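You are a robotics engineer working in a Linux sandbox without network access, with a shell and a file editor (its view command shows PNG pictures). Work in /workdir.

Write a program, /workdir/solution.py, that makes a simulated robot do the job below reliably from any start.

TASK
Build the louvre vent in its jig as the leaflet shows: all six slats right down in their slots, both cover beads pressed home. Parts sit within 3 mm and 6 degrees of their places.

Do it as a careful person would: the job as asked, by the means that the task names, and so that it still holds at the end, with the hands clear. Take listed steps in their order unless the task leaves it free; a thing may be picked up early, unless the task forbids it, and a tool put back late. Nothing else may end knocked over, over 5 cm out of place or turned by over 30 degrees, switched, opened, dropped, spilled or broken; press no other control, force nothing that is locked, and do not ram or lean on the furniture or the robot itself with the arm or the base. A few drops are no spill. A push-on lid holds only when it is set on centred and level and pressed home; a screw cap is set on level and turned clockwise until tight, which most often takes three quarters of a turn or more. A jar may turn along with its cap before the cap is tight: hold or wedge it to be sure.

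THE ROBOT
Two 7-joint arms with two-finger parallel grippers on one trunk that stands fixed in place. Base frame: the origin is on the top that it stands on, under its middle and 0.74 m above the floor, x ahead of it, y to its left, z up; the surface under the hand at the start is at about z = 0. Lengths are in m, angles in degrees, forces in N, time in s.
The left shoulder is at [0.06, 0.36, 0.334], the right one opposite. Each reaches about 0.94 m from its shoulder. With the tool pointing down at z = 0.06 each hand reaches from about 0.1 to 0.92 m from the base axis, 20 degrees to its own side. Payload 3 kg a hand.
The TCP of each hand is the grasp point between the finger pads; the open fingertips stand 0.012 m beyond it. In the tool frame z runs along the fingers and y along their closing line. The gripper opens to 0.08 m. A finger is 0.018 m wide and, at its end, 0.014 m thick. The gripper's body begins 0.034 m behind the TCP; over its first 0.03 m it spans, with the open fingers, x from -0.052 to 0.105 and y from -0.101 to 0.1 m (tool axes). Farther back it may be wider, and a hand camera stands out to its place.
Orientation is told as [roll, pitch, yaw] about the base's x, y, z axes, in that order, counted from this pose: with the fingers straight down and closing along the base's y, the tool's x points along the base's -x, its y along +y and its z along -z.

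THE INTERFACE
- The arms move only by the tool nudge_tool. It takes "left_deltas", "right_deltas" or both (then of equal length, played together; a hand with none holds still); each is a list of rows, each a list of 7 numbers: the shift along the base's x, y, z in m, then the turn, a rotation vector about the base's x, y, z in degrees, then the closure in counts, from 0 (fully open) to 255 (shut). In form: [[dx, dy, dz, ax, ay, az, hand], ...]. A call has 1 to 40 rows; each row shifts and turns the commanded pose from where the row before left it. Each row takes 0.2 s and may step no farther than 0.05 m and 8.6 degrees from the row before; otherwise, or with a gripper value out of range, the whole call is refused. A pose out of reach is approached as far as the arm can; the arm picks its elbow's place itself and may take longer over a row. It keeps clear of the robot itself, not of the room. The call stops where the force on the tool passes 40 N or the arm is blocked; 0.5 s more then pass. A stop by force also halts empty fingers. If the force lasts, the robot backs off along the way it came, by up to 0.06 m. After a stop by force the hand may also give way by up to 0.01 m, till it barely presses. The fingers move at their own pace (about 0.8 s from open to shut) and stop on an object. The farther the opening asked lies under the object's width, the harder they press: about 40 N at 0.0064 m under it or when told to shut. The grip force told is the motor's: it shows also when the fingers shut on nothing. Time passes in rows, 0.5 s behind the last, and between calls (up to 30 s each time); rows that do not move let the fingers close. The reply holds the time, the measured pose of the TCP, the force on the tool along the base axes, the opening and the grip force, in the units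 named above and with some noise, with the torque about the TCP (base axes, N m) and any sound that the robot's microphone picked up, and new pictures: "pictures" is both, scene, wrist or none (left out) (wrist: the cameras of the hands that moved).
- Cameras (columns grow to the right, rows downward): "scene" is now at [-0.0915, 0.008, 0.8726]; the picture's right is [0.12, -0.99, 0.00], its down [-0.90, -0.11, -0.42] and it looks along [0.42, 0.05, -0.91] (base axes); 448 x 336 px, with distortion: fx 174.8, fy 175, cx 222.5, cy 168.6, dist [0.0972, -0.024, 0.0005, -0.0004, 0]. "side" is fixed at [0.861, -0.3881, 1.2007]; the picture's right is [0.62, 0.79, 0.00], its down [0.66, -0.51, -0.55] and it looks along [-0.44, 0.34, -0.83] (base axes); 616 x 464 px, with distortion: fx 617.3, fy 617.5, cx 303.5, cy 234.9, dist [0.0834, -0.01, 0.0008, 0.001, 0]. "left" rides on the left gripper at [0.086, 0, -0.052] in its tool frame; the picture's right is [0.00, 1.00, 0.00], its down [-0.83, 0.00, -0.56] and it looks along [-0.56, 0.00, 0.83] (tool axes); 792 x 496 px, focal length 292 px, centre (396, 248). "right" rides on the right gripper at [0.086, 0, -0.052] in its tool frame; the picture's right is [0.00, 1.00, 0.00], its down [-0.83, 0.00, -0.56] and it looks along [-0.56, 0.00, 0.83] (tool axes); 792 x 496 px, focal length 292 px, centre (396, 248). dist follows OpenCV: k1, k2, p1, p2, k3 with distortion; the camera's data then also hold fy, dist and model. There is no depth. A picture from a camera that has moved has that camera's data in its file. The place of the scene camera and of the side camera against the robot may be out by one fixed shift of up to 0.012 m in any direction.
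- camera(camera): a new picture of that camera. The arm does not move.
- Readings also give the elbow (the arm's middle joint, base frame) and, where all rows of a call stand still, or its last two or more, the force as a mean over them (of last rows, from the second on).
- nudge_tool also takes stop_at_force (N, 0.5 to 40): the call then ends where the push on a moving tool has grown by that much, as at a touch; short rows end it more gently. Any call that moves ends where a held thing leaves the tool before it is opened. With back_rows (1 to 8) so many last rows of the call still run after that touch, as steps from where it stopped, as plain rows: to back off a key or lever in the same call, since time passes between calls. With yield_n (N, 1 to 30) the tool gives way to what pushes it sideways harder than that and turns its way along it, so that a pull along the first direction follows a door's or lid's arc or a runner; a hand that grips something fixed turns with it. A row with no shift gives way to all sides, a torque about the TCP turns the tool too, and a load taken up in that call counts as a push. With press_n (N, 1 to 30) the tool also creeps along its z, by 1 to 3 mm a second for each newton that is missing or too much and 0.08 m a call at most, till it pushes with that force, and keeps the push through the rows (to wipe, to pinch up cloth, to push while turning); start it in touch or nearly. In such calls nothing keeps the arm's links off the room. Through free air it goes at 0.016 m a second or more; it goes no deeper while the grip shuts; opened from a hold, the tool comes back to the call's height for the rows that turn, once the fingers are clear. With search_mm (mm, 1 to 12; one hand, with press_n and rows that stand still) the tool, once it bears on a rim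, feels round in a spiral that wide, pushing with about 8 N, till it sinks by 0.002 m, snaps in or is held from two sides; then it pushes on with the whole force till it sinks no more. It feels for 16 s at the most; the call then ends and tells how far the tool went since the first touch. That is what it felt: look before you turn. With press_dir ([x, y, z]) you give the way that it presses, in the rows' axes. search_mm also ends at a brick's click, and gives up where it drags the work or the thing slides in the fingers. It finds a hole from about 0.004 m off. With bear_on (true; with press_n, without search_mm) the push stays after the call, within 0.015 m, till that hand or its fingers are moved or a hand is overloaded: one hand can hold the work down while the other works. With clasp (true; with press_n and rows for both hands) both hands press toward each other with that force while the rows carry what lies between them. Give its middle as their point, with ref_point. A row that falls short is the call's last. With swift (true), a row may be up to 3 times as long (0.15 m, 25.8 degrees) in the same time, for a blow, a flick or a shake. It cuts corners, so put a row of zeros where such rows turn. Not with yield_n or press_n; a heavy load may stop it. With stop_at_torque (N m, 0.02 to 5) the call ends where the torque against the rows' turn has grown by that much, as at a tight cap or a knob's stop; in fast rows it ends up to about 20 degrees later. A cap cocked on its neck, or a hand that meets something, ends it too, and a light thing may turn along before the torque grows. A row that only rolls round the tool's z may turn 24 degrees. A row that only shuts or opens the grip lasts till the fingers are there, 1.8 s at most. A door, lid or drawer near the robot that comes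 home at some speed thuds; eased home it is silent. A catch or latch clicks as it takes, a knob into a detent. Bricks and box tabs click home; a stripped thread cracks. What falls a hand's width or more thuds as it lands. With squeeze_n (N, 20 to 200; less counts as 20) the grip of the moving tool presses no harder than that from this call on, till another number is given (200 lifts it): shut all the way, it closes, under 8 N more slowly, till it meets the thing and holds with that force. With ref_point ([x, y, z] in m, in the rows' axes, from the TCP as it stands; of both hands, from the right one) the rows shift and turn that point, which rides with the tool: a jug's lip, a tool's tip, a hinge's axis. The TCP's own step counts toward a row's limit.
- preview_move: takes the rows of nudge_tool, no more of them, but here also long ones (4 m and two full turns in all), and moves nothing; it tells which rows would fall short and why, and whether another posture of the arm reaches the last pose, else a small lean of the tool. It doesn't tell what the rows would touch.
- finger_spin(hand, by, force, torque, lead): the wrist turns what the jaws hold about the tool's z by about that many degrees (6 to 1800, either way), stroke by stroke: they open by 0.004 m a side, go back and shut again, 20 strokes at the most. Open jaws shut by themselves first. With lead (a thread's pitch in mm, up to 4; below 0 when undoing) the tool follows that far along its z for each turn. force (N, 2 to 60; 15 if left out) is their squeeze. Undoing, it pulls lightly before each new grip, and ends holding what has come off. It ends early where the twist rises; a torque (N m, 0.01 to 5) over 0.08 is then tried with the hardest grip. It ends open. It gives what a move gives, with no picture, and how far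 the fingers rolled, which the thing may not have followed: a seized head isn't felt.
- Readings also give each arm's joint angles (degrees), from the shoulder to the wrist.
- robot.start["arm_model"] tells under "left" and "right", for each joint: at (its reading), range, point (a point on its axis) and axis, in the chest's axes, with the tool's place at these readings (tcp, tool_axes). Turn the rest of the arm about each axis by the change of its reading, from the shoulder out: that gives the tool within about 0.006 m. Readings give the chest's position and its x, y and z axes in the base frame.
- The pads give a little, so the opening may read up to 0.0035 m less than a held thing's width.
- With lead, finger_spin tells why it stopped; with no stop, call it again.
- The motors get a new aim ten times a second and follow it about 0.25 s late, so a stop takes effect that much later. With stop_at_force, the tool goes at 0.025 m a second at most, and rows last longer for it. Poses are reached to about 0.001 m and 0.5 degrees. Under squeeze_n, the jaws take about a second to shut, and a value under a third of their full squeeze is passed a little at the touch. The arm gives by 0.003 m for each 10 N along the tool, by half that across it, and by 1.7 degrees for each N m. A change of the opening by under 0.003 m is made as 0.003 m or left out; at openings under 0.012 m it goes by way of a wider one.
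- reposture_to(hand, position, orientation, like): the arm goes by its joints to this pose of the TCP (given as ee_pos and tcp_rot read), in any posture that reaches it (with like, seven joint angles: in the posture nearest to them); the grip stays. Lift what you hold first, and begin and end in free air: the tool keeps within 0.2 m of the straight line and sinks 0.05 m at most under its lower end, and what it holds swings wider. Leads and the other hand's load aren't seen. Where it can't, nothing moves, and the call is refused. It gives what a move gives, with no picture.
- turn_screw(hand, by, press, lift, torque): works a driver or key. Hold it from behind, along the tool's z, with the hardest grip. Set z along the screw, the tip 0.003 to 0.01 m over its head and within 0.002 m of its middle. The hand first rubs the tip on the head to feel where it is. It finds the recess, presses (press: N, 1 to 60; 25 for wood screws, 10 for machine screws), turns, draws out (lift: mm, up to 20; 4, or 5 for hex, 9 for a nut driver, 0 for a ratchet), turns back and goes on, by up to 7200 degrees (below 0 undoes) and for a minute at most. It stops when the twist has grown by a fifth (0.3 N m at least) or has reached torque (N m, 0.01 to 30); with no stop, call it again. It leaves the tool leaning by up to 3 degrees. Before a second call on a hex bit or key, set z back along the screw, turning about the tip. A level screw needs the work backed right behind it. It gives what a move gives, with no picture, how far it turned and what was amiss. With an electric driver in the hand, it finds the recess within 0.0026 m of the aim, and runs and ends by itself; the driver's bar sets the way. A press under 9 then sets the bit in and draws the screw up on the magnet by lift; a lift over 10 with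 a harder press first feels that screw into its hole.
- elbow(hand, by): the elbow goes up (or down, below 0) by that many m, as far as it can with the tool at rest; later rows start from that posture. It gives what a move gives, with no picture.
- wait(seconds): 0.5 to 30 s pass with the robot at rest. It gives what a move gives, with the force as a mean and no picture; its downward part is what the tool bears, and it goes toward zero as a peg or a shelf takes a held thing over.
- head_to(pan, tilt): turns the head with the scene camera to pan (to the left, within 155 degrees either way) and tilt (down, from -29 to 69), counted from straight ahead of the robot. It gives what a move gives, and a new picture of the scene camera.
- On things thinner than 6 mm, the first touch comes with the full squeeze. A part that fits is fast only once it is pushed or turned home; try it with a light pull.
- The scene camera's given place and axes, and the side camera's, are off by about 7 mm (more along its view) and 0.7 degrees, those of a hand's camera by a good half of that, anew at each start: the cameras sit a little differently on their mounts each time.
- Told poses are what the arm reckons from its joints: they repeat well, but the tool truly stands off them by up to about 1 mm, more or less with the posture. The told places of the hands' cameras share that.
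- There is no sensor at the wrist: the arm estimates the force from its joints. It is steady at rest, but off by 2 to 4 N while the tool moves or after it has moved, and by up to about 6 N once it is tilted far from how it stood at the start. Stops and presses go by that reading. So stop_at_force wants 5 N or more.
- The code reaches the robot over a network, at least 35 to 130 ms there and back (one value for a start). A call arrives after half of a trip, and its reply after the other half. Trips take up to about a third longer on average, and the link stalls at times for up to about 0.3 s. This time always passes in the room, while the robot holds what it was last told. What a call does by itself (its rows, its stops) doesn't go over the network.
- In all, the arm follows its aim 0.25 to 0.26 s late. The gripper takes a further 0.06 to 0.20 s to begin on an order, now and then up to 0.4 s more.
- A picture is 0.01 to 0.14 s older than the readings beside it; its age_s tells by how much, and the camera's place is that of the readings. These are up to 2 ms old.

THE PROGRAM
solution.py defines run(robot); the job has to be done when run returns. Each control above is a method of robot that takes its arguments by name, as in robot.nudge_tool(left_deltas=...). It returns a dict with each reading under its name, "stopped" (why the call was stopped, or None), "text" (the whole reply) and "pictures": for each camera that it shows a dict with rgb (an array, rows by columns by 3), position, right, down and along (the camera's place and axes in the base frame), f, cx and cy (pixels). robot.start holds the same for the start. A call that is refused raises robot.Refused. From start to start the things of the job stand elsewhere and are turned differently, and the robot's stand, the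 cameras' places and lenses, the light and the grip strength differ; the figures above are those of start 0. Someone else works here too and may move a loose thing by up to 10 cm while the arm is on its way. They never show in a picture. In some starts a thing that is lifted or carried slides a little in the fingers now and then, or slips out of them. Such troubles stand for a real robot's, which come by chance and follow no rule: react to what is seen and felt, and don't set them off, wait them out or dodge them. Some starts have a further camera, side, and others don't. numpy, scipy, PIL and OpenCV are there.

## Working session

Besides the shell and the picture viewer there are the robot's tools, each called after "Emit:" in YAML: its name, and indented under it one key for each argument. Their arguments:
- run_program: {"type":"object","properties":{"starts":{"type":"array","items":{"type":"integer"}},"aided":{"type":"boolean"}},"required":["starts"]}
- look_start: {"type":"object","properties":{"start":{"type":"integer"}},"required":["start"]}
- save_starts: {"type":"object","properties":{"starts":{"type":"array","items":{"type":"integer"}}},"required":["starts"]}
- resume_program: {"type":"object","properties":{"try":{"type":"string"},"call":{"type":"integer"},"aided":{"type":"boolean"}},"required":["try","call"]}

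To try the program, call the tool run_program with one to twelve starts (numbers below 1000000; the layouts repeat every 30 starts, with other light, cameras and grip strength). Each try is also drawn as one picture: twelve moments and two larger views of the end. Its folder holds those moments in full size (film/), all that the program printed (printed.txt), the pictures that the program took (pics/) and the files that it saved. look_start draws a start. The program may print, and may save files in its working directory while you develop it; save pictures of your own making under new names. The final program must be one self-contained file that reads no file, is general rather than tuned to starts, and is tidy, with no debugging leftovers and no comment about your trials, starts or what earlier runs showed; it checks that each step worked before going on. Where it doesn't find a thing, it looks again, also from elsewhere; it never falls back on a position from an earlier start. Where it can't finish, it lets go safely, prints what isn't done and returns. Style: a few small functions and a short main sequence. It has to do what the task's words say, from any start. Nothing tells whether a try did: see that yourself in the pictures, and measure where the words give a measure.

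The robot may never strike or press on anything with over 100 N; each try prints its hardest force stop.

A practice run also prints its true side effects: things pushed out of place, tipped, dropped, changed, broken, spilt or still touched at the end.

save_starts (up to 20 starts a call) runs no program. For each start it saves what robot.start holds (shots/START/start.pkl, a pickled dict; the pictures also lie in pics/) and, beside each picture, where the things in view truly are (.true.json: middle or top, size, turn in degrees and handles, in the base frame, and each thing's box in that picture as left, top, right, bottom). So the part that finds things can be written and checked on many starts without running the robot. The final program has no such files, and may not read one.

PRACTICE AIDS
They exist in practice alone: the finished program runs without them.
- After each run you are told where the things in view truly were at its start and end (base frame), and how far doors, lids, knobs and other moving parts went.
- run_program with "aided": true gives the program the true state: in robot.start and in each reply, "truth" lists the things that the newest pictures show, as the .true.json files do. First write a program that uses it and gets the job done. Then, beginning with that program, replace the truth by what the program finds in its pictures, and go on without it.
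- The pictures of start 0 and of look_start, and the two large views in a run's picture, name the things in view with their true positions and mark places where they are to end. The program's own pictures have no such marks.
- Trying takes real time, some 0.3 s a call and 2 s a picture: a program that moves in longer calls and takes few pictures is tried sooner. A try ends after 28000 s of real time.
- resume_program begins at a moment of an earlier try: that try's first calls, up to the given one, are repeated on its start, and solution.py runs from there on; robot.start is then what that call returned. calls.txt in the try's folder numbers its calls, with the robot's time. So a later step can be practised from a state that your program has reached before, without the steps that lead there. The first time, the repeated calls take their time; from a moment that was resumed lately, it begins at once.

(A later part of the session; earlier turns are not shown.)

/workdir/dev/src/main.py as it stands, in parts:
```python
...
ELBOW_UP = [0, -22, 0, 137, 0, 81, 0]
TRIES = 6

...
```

View /workdir/dev/t.png

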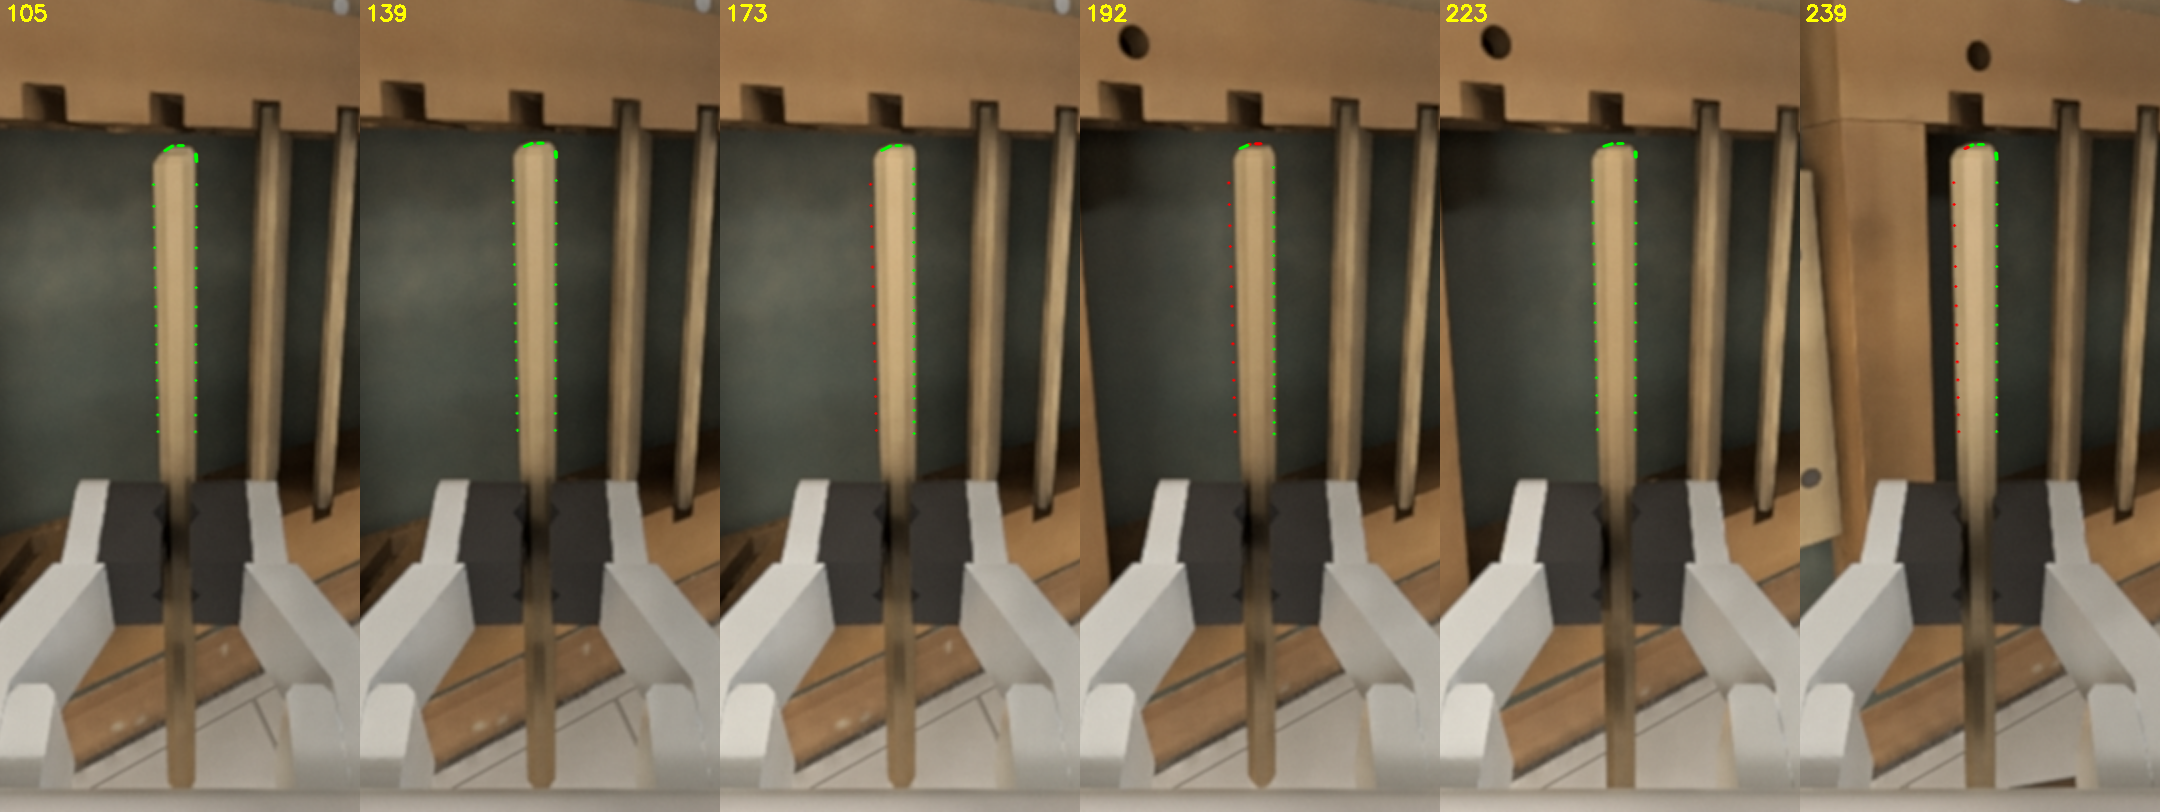

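```bash
cd /workdir; sed -i 's/^TRIES = 6$/TRIES = 10/' dev/src/main.py; cp dev/src/main.py solution.py; cp dev/src/main.py dev/src/main_v10.py; diff dev/src/main_v9.py solution.py
```

```text
334c334
< TRIES = 6
---
> TRIES = 10
```

Emit:
run_program:
  starts: [533,534,535,536,537,538,539,540,541,542,543,544]
  aided: false

```text
start 533: the program ran to its end; ended at 352 s after 174 calls; force stops 0; side effects: none; picture: runs/061_start533/film.png
truly, at the start (base frame, m): louvre slat middle [0.36, 0.215, 0.043], turned -90.0 degrees; louvre slat middle [0.36, 0.265, 0.043], turned -90.0 degrees; louvre slat middle [0.36, 0.315, 0.043], turned -90.0 degrees; louvre slat middle [0.36, -0.175, 0.043], turned -90.0 degrees; louvre slat middle [0.36, -0.225, 0.043], turned -90.0 degrees; louvre slat middle [0.36, -0.275, 0.043], turned -90.0 degrees; cover bead middle [0.36, -0.35, 0.033], turned 0.0 degrees; cover bead middle [0.36, 0.39, 0.033], turned 0.0 degrees; louvre vent leaflet middle [0.629, 0.073, 0.133], turned -90.0 degrees; louvre frame middle [0.36, 0.02, 0.038], turned -90.0 degrees; louvre vent kit board middle [0.36, 0.02, 0.018], turned -90.0 degrees
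truly, at the end (base frame, m): louvre slat middle [0.36, 0.094, 0.039], turned -90.0 degrees; louvre slat middle [0.361, 0.065, 0.039], turned -90.0 degrees; louvre slat middle [0.361, 0.036, 0.039], turned -90.0 degrees; louvre slat middle [0.361, 0.007, 0.039], turned -90.0 degrees; louvre slat middle [0.361, -0.022, 0.039], turned -90.0 degrees; louvre slat middle [0.361, -0.051, 0.039], turned -90.0 degrees; cover bead middle [0.287, 0.021, 0.057], turned 90.0 degrees; cover bead middle [0.435, 0.021, 0.057], turned -90.0 degrees; blue buffing cloth middle [0.351, 0.555, 0.018], its own corners [[0.242, 0.526, 0.001], [0.35, 0.552, 0.001], [0.471, 0.622, 0.001], [0.374, 0.491, 0.001]], 26% lying open

start 534: the program ran to its end; ended at 378 s after 190 calls; force stops 0; side effects: none; picture: runs/061_start534/film.png
truly, at the start (base frame, m): louvre slat middle [0.31, 0.215, 0.043], turned -90.0 degrees; louvre slat middle [0.31, 0.265, 0.043], turned -90.0 degrees; louvre slat middle [0.31, 0.315, 0.043], turned -90.0 degrees; louvre slat middle [0.31, -0.175, 0.043], turned -90.0 degrees; louvre slat middle [0.31, -0.225, 0.043], turned -90.0 degrees; louvre slat middle [0.31, -0.275, 0.043], turned -90.0 degrees; cover bead middle [0.31, -0.35, 0.033], turned 0.0 degrees; cover bead middle [0.31, 0.39, 0.033], turned 0.0 degrees; louvre vent leaflet middle [0.568, -0.064, 0.133], turned -93.0 degrees; louvre frame middle [0.31, 0.02, 0.038], turned -90.0 degrees; louvre vent kit board middle [0.31, 0.02, 0.018], turned -90.0 degrees
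truly, at the end (base frame, m): louvre slat middle [0.31, 0.094, 0.039], turned -90.0 degrees; louvre slat middle [0.31, 0.065, 0.039], turned -90.0 degrees; louvre slat middle [0.31, 0.036, 0.039], turned -90.0 degrees; louvre slat middle [0.31, 0.007, 0.039], turned -90.0 degrees; louvre slat middle [0.31, -0.022, 0.039], turned -90.0 degrees; louvre slat middle [0.31, -0.051, 0.039], turned -90.0 degrees; cover bead middle [0.236, 0.021, 0.057], turned 90.0 degrees; cover bead middle [0.384, 0.021, 0.057], turned -90.0 degrees; blue buffing cloth middle [0.301, 0.555, 0.018], its own corners [[0.192, 0.526, 0.001], [0.3, 0.552, 0.001], [0.421, 0.622, 0.001], [0.324, 0.491, 0.001]], 26% lying open
fit_bead: the part has slipped

start 535: the program ran to its end; ended at 413 s after 193 calls; force stops 0; side effects: none; picture: runs/061_start535/film.png
truly, at the start (base frame, m): louvre slat middle [0.36, 0.265, 0.043], turned -90.0 degrees; louvre slat middle [0.36, 0.315, 0.043], turned -90.0 degrees; louvre slat middle [0.36, 0.365, 0.043], turned -90.0 degrees; louvre slat middle [0.36, -0.125, 0.043], turned -90.0 degrees; louvre slat middle [0.36, -0.175, 0.043], turned -90.0 degrees; louvre slat middle [0.36, -0.225, 0.043], turned -90.0 degrees; cover bead middle [0.36, -0.3, 0.033], turned 0.0 degrees; cover bead middle [0.36, 0.44, 0.033], turned 0.0 degrees; louvre vent leaflet middle [0.638, 0.13, 0.133], turned -88.0 degrees; louvre frame middle [0.36, 0.07, 0.038], turned -90.0 degrees; louvre vent kit board middle [0.36, 0.07, 0.018], turned -90.0 degrees; blue buffing cloth middle [0.351, 0.605, 0.018], its own corners [[0.242, 0.576, 0.001], [0.35, 0.602, 0.001], [0.471, 0.672, 0.001], [0.374, 0.541, 0.001]], 26% lying open
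truly, at the end (base frame, m): louvre slat middle [0.359, 0.144, 0.039], turned -90.0 degrees; louvre slat middle [0.36, 0.115, 0.039], turned -90.0 degrees; louvre slat middle [0.36, 0.086, 0.039], turned -90.0 degrees; louvre slat middle [0.36, 0.057, 0.039], turned -90.0 degrees; louvre slat middle [0.36, 0.028, 0.039], turned -90.0 degrees; louvre slat middle [0.36, -0.001, 0.039], turned -90.0 degrees; cover bead middle [0.286, 0.07, 0.057], turned 90.0 degrees; cover bead middle [0.434, 0.071, 0.057], turned -90.0 degrees; blue buffing cloth middle [0.351, 0.605, 0.018], its own corners [[0.242, 0.576, 0.001], [0.35, 0.602, 0.001], [0.471, 0.672, 0.001], [0.374, 0.541, 0.001]], 26% lying open
fit_slat: the part has slipped

start 536: the program ran to its end; ended at 357 s after 180 calls; force stops 0; side effects: none; picture: runs/061_start536/film.png
truly, at the start (base frame, m): louvre slat middle [0.36, 0.265, 0.043], turned -90.0 degrees; louvre slat middle [0.36, 0.315, 0.043], turned -90.0 degrees; louvre slat middle [0.36, 0.365, 0.043], turned -90.0 degrees; louvre slat middle [0.36, -0.125, 0.043], turned -90.0 degrees; louvre slat middle [0.36, -0.175, 0.043], turned -90.0 degrees; louvre slat middle [0.36, -0.225, 0.043], turned -90.0 degrees; cover bead middle [0.36, -0.3, 0.033], turned 0.0 degrees; cover bead middle [0.36, 0.44, 0.033], turned 0.0 degrees; louvre vent leaflet middle [0.636, 0.098, 0.133], turned -92.0 degrees; louvre frame middle [0.36, 0.07, 0.038], turned -90.0 degrees; blue buffing cloth middle [0.351, 0.605, 0.018], its own corners [[0.242, 0.576, 0.001], [0.35, 0.602, 0.001], [0.471, 0.672, 0.001], [0.374, 0.541, 0.001]], 26% lying open
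truly, at the end (base frame, m): louvre slat middle [0.36, 0.144, 0.039], turned -90.0 degrees; louvre slat middle [0.36, 0.115, 0.039], turned -90.0 degrees; louvre slat middle [0.361, 0.086, 0.039], turned -90.0 degrees; louvre slat middle [0.361, 0.057, 0.039], turned -90.0 degrees; louvre slat middle [0.36, 0.028, 0.039], turned -90.0 degrees; louvre slat middle [0.361, -0.001, 0.039], turned -90.0 degrees; cover bead middle [0.287, 0.07, 0.057], turned 90.0 degrees; cover bead middle [0.435, 0.071, 0.057], turned -90.0 degrees; blue buffing cloth middle [0.351, 0.605, 0.018], its own corners [[0.242, 0.576, 0.001], [0.35, 0.602, 0.001], [0.471, 0.672, 0.001], [0.374, 0.541, 0.001]], 26% lying open

start 537: the program ran to its end; ended at 343 s after 176 calls; force stops 0; side effects: none; picture: runs/061_start537/film.png
truly, at the start (base frame, m): louvre slat middle [0.36, 0.265, 0.043], turned -90.0 degrees; louvre slat middle [0.36, 0.315, 0.043], turned -90.0 degrees; louvre slat middle [0.36, 0.365, 0.043], turned -90.0 degrees; louvre slat middle [0.36, -0.125, 0.043], turned -90.0 degrees; louvre slat middle [0.36, -0.175, 0.043], turned -90.0 degrees; louvre slat middle [0.36, -0.225, 0.043], turned -90.0 degrees; cover bead middle [0.36, -0.3, 0.033], turned 0.0 degrees; cover bead middle [0.36, 0.44, 0.033], turned 0.0 degrees; louvre vent leaflet middle [0.641, 0.152, 0.133], turned -91.0 degrees; louvre frame middle [0.36, 0.07, 0.038], turned -90.0 degrees; louvre vent kit board middle [0.36, 0.07, 0.018], turned -90.0 degrees; blue buffing cloth middle [0.351, 0.605, 0.018], its own corners [[0.242, 0.576, 0.001], [0.35, 0.602, 0.001], [0.471, 0.672, 0.001], [0.374, 0.541, 0.001]], 26% lying open
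truly, at the end (base frame, m): louvre slat middle [0.36, 0.144, 0.039], turned -90.0 degrees; louvre slat middle [0.36, 0.115, 0.039], turned -90.0 degrees; louvre slat middle [0.36, 0.086, 0.039], turned -90.0 degrees; louvre slat middle [0.36, 0.057, 0.039], turned -90.0 degrees; louvre slat middle [0.36, 0.028, 0.039], turned -90.0 degrees; louvre slat middle [0.36, -0.001, 0.039], turned -90.0 degrees; cover bead middle [0.286, 0.07, 0.057], turned 90.0 degrees; cover bead middle [0.434, 0.07, 0.057], turned -90.0 degrees; blue buffing cloth middle [0.351, 0.605, 0.018], its own corners [[0.242, 0.576, 0.001], [0.35, 0.602, 0.001], [0.471, 0.672, 0.001], [0.374, 0.541, 0.001]], 26% lying open; louvre vent leaflet middle [0.641, 0.152, 0.133], turned -91.0 degrees

start 538: the program ran to its end; ended at 390 s after 172 calls; force stops 0; side effects: none; picture: runs/061_start538/film.png
truly, at the start (base frame, m): louvre slat middle [0.31, 0.115, 0.043], turned -90.0 degrees; louvre slat middle [0.31, 0.165, 0.043], turned -90.0 degrees; louvre slat middle [0.31, 0.215, 0.043], turned -90.0 degrees; louvre slat middle [0.31, -0.275, 0.043], turned -90.0 degrees; louvre slat middle [0.31, -0.325, 0.043], turned -90.0 degrees; louvre slat middle [0.31, -0.375, 0.043], turned -90.0 degrees; cover bead middle [0.31, -0.45, 0.033], turned 0.0 degrees; cover bead middle [0.31, 0.29, 0.033], turned 0.0 degrees; louvre vent leaflet middle [0.571, -0.043, 0.133], turned -93.0 degrees; louvre frame middle [0.31, -0.08, 0.038], turned -90.0 degrees; louvre vent kit board middle [0.31, -0.08, 0.018], turned -90.0 degrees
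truly, at the end (base frame, m): louvre slat middle [0.31, -0.006, 0.039], turned -90.0 degrees; louvre slat middle [0.31, -0.035, 0.039], turned -90.0 degrees; louvre slat middle [0.311, -0.064, 0.039], turned -90.0 degrees; louvre slat middle [0.31, -0.093, 0.039], turned -90.0 degrees; louvre slat middle [0.31, -0.122, 0.039], turned -90.0 degrees; louvre slat middle [0.311, -0.151, 0.039], turned -90.0 degrees; cover bead middle [0.236, -0.08, 0.057], turned 90.0 degrees; cover bead middle [0.384, -0.079, 0.057], turned -90.0 degrees; blue buffing cloth middle [0.301, 0.455, 0.018], its own corners [[0.192, 0.426, 0.001], [0.3, 0.452, 0.001], [0.421, 0.522, 0.001], [0.324, 0.391, 0.001]], 26% lying open

start 539: the program ran to its end; ended at 519 s after 231 calls; force stops 0; side effects: none; picture: runs/061_start539/film.png
truly, at the start (base frame, m): louvre slat middle [0.36, 0.265, 0.043], turned -90.0 degrees; louvre slat middle [0.36, 0.315, 0.043], turned -90.0 degrees; louvre slat middle [0.36, 0.365, 0.043], turned -90.0 degrees; louvre slat middle [0.36, -0.125, 0.043], turned -90.0 degrees; louvre slat middle [0.36, -0.175, 0.043], turned -90.0 degrees; louvre slat middle [0.36, -0.225, 0.043], turned -90.0 degrees; cover bead middle [0.36, -0.3, 0.033], turned 0.0 degrees; cover bead middle [0.36, 0.44, 0.033], turned 0.0 degrees; louvre vent leaflet middle [0.642, 0.096, 0.133], turned -91.0 degrees; louvre frame middle [0.36, 0.07, 0.038], turned -90.0 degrees; louvre vent kit board middle [0.36, 0.07, 0.018], turned -90.0 degrees
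truly, at the end (base frame, m): louvre slat middle [0.36, 0.144, 0.039], turned -90.0 degrees; louvre slat middle [0.361, 0.115, 0.039], turned -90.0 degrees; louvre slat middle [0.361, 0.086, 0.039], turned -90.0 degrees; louvre slat middle [0.361, 0.057, 0.039], turned -90.0 degrees; louvre slat middle [0.361, 0.028, 0.039], turned -90.0 degrees; louvre slat middle [0.361, -0.001, 0.039], turned -90.0 degrees; cover bead middle [0.287, 0.07, 0.057], turned 90.0 degrees; cover bead middle [0.435, 0.071, 0.057], turned -90.0 degrees; blue buffing cloth middle [0.351, 0.605, 0.018], its own corners [[0.242, 0.576, 0.001], [0.35, 0.602, 0.001], [0.471, 0.672, 0.001], [0.374, 0.541, 0.001]], 26% lying open
fit_slat: the slat does not enter its slot
fit_bead: the fingers did not close on the part

start 540: the program ran to its end; ended at 325 s after 174 calls; force stops 0; side effects: none; picture: runs/061_start540/film.png
truly, at the start (base frame, m): louvre slat middle [0.31, 0.265, 0.043], turned -90.0 degrees; louvre slat middle [0.31, 0.315, 0.043], turned -90.0 degrees; louvre slat middle [0.31, 0.365, 0.043], turned -90.0 degrees; louvre slat middle [0.31, -0.125, 0.043], turned -90.0 degrees; louvre slat middle [0.31, -0.175, 0.043], turned -90.0 degrees; louvre slat middle [0.31, -0.225, 0.043], turned -90.0 degrees; cover bead middle [0.31, -0.3, 0.033], turned 0.0 degrees; cover bead middle [0.31, 0.44, 0.033], turned 0.0 degrees; louvre vent leaflet middle [0.564, 0.061, 0.133], turned -88.0 degrees; louvre frame middle [0.31, 0.07, 0.038], turned -90.0 degrees; louvre vent kit board middle [0.31, 0.07, 0.018], turned -90.0 degrees
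truly, at the end (base frame, m): louvre slat middle [0.311, 0.145, 0.039], turned -90.0 degrees; louvre slat middle [0.31, 0.116, 0.039], turned -90.0 degrees; louvre slat middle [0.311, 0.087, 0.039], turned -90.0 degrees; louvre slat middle [0.31, 0.058, 0.039], turned -90.0 degrees; louvre slat middle [0.311, 0.029, 0.039], turned -90.0 degrees; louvre slat middle [0.31, 0.0, 0.039], turned -90.0 degrees; cover bead middle [0.236, 0.071, 0.057], turned 90.0 degrees; cover bead middle [0.384, 0.071, 0.057], turned -90.0 degrees; blue buffing cloth middle [0.301, 0.605, 0.018], its own corners [[0.192, 0.576, 0.001], [0.3, 0.602, 0.001], [0.421, 0.672, 0.001], [0.324, 0.541, 0.001]], 26% lying open

start 541: the program ran to its end; ended at 325 s after 173 calls; force stops 0; side effects: none; picture: runs/061_start541/film.png
truly, at the start (base frame, m): louvre slat middle [0.31, 0.215, 0.043], turned -90.0 degrees; louvre slat middle [0.31, 0.265, 0.043], turned -90.0 degrees; louvre slat middle [0.31, 0.315, 0.043], turned -90.0 degrees; louvre slat middle [0.31, -0.175, 0.043], turned -90.0 degrees; louvre slat middle [0.31, -0.225, 0.043], turned -90.0 degrees; louvre slat middle [0.31, -0.275, 0.043], turned -90.0 degrees; cover bead middle [0.31, -0.35, 0.033], turned 0.0 degrees; cover bead middle [0.31, 0.39, 0.033], turned 0.0 degrees; louvre vent leaflet middle [0.559, -0.038, 0.133], turned -90.0 degrees
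truly, at the end (base frame, m): louvre slat middle [0.31, 0.094, 0.039], turned -90.0 degrees; louvre slat middle [0.31, 0.065, 0.039], turned -90.0 degrees; louvre slat middle [0.31, 0.036, 0.039], turned -90.0 degrees; louvre slat middle [0.311, 0.007, 0.039], turned -90.0 degrees; louvre slat middle [0.311, -0.022, 0.039], turned -90.0 degrees; louvre slat middle [0.31, -0.051, 0.039], turned -90.0 degrees; cover bead middle [0.236, 0.021, 0.057], turned 90.0 degrees; cover bead middle [0.384, 0.021, 0.057], turned -90.0 degrees; blue buffing cloth middle [0.301, 0.555, 0.018], its own corners [[0.192, 0.526, 0.001], [0.3, 0.552, 0.001], [0.421, 0.622, 0.001], [0.324, 0.491, 0.001]], 26% lying open

start 542: the program ran to its end; ended at 330 s after 181 calls; force stops 0; side effects: none; picture: runs/061_start542/film.png
truly, at the start (base frame, m): louvre slat middle [0.31, 0.215, 0.043], turned -90.0 degrees; louvre slat middle [0.31, 0.265, 0.043], turned -90.0 degrees; louvre slat middle [0.31, 0.315, 0.043], turned -90.0 degrees; louvre slat middle [0.31, -0.175, 0.043], turned -90.0 degrees; louvre slat middle [0.31, -0.225, 0.043], turned -90.0 degrees; louvre slat middle [0.31, -0.275, 0.043], turned -90.0 degrees; cover bead middle [0.31, -0.35, 0.033], turned 0.0 degrees; cover bead middle [0.31, 0.39, 0.033], turned 0.0 degrees; louvre vent leaflet middle [0.576, -0.082, 0.133], turned -90.0 degrees; louvre frame middle [0.31, 0.02, 0.038], turned -90.0 degrees; louvre vent kit board middle [0.31, 0.02, 0.018], turned -90.0 degrees
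truly, at the end (base frame, m): louvre slat middle [0.31, 0.095, 0.039], turned -90.0 degrees; louvre slat middle [0.31, 0.066, 0.039], turned -90.0 degrees; louvre slat middle [0.309, 0.037, 0.039], turned -90.0 degrees; louvre slat middle [0.31, 0.008, 0.039], turned -90.0 degrees; louvre slat middle [0.309, -0.021, 0.039], turned -90.0 degrees; louvre slat middle [0.31, -0.05, 0.039], turned -90.0 degrees; cover bead middle [0.236, 0.021, 0.057], turned 90.0 degrees; cover bead middle [0.384, 0.021, 0.057], turned -90.0 degrees; blue buffing cloth middle [0.301, 0.555, 0.018], its own corners [[0.192, 0.526, 0.001], [0.3, 0.552, 0.001], [0.421, 0.622, 0.001], [0.324, 0.491, 0.001]], 26% lying open

start 543: the program ran to its end; ended at 343 s after 172 calls; force stops 0; side effects: none; picture: runs/061_start543/film.png
truly, at the start (base frame, m): louvre slat middle [0.36, 0.265, 0.043], turned -90.0 degrees; louvre slat middle [0.36, 0.315, 0.043], turned -90.0 degrees; louvre slat middle [0.36, 0.365, 0.043], turned -90.0 degrees; louvre slat middle [0.36, -0.125, 0.043], turned -90.0 degrees; louvre slat middle [0.36, -0.175, 0.043], turned -90.0 degrees; louvre slat middle [0.36, -0.225, 0.043], turned -90.0 degrees; cover bead middle [0.36, -0.3, 0.033], turned 0.0 degrees; cover bead middle [0.36, 0.44, 0.033], turned 0.0 degrees; louvre vent leaflet middle [0.643, 0.039, 0.133], turned -91.0 degrees; louvre frame middle [0.36, 0.07, 0.038], turned -90.0 degrees; louvre vent kit board middle [0.36, 0.07, 0.018], turned -90.0 degrees
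truly, at the end (base frame, m): louvre slat middle [0.36, 0.145, 0.039], turned -90.0 degrees; louvre slat middle [0.36, 0.116, 0.039], turned -90.0 degrees; louvre slat middle [0.36, 0.087, 0.039], turned -90.0 degrees; louvre slat middle [0.36, 0.058, 0.039], turned -90.0 degrees; louvre slat middle [0.36, 0.029, 0.039], turned -90.0 degrees; louvre slat middle [0.36, 0.0, 0.039], turned -90.0 degrees; cover bead middle [0.286, 0.071, 0.057], turned 90.0 degrees; cover bead middle [0.434, 0.071, 0.057], turned -90.0 degrees; blue buffing cloth middle [0.351, 0.605, 0.018], its own corners [[0.242, 0.576, 0.001], [0.35, 0.602, 0.001], [0.471, 0.672, 0.001], [0.374, 0.541, 0.001]], 26% lying open

start 544: the program ran to its end; ended at 521 s after 247 calls; force stops 0; side effects: none; picture: runs/061_start544/film.png
truly, at the start (base frame, m): louvre slat middle [0.36, 0.215, 0.043], turned -90.0 degrees; louvre slat middle [0.36, 0.265, 0.043], turned -90.0 degrees; louvre slat middle [0.36, 0.315, 0.043], turned -90.0 degrees; louvre slat middle [0.36, -0.175, 0.043], turned -90.0 degrees; louvre slat middle [0.36, -0.225, 0.043], turned -90.0 degrees; louvre slat middle [0.36, -0.275, 0.043], turned -90.0 degrees; cover bead middle [0.36, -0.35, 0.033], turned 0.0 degrees; cover bead middle [0.36, 0.39, 0.033], turned 0.0 degrees; louvre vent leaflet middle [0.618, 0.072, 0.133], turned -88.0 degrees; louvre frame middle [0.36, 0.02, 0.038], turned -90.0 degrees; louvre vent kit board middle [0.36, 0.02, 0.018], turned -90.0 degrees
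truly, at the end (base frame, m): louvre slat middle [0.36, 0.094, 0.039], turned -90.0 degrees; louvre slat middle [0.36, 0.036, 0.039], turned -90.0 degrees; louvre slat middle [0.359, 0.065, 0.039], turned -90.0 degrees; louvre slat middle [0.36, 0.007, 0.039], turned -90.0 degrees; louvre slat middle [0.359, -0.022, 0.039], turned -90.0 degrees; louvre slat middle [0.36, -0.051, 0.039], turned -90.0 degrees; cover bead middle [0.286, 0.021, 0.057], turned 90.0 degrees; cover bead middle [0.434, 0.021, 0.057], turned -90.0 degrees; blue buffing cloth middle [0.351, 0.555, 0.018], its own corners [[0.242, 0.526, 0.001], [0.35, 0.552, 0.001], [0.471, 0.622, 0.001], [0.374, 0.491, 0.001]], 26% lying open
fit_slat: the part has slipped
fit_slat: no upright slat is to be seen
fit_slat: the part has slipped
```

```bash
cd /workdir; cmp solution.py runs/061_start544/solution.py && echo same as tested; grep -n -E "truth|open\(|pickle|_log|time\.|import " solution.py; grep -n "#" solution.py | cut -c1-170
```

```text
same as tested
2:import contextlib
3:import itertools
5:import cv2
6:import numpy as np
7:from scipy.optimize import least_squares
8:from scipy.spatial.transform import Rotation
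10:# The kit, in metres. The frame's origin is the middle of its top face, its slots slope down toward +y.
11:# Slats and beads have their origin in the middle, x along their length and y across the faces that are gripped.
22:# Poses
65:# Seeing
67:CELL = 0.002  # the grid on which pictures are searched
328:# Moving
330:SLAT_GRIP, BEAD_GRIP = pose((0, 0, 0.023), pitch=17), pose((0, 0, 0.0115), pitch=20)  # the hand against the part
331:FINGERTIPS = pose((0, 0, 0.0146), pitch=10)  # the shut hand against a spot that it touches
480:# The frame
520:# The slats
560:    slat, support = fits[0] if fits[0][1] > 0.25 else max(fits, key=lambda f: f[1])  # two seated slats can pass for a proud one
613:# Parts that have fallen or been moved
615:PLACES = [(0, 0.3), (0, 0.14), (0, -0.04), (0.08, 0.27), (-0.08, 0.27), (0.08, 0.04), (-0.08, 0.04), (0, 0.44)]  # where to look
712:    if hand.opening < part.rolled(quarters)[1]:  # the squeeze has turned it on edge
746:# The beads
809:# The job
838:    to_do += slats + slats[-2::-1]  # the way back checks that each is still down
```

View /workdir/runs/061_start544/film.png

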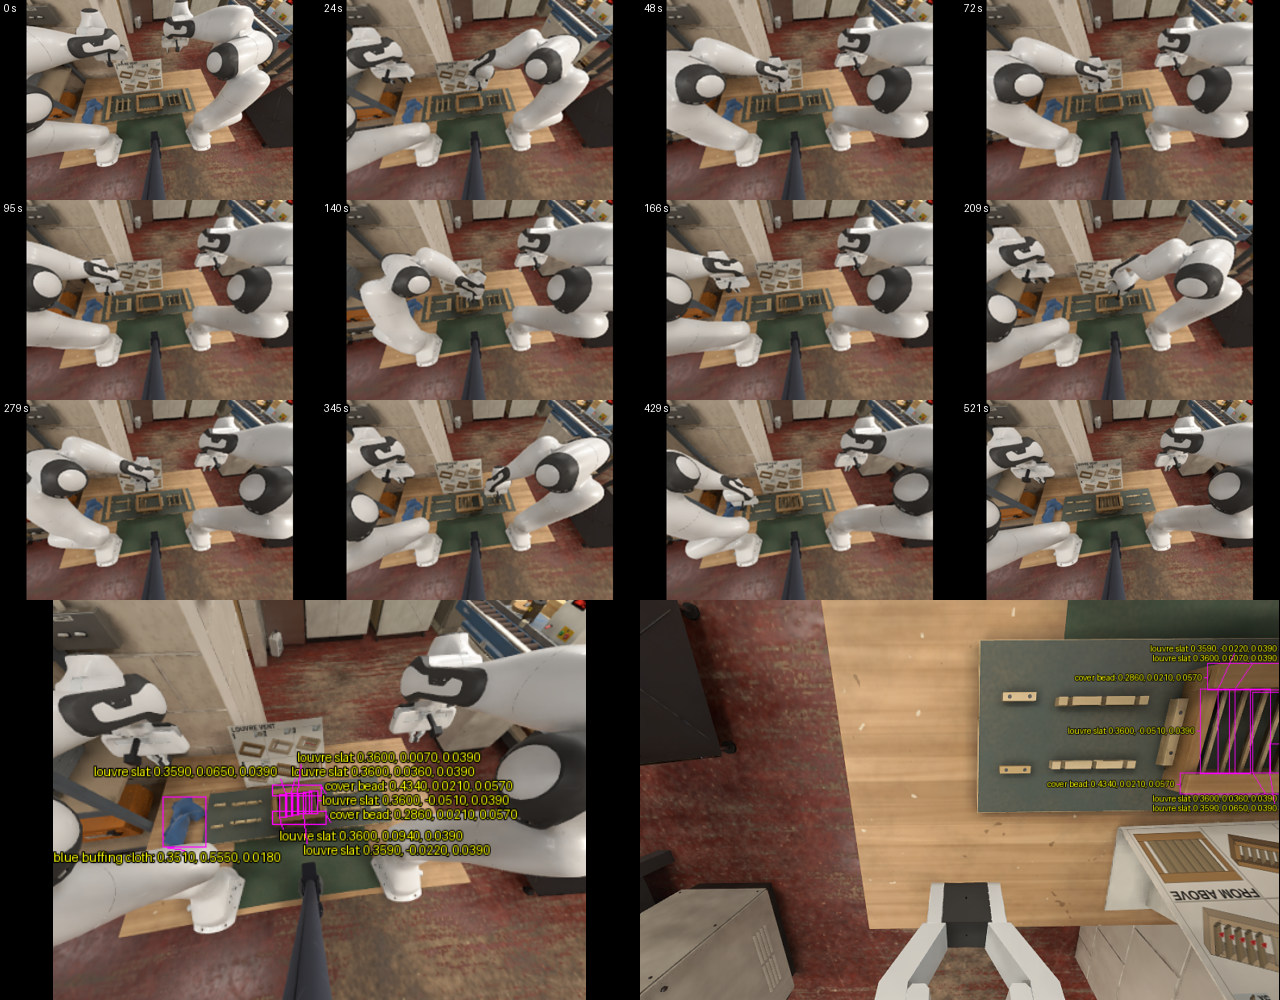

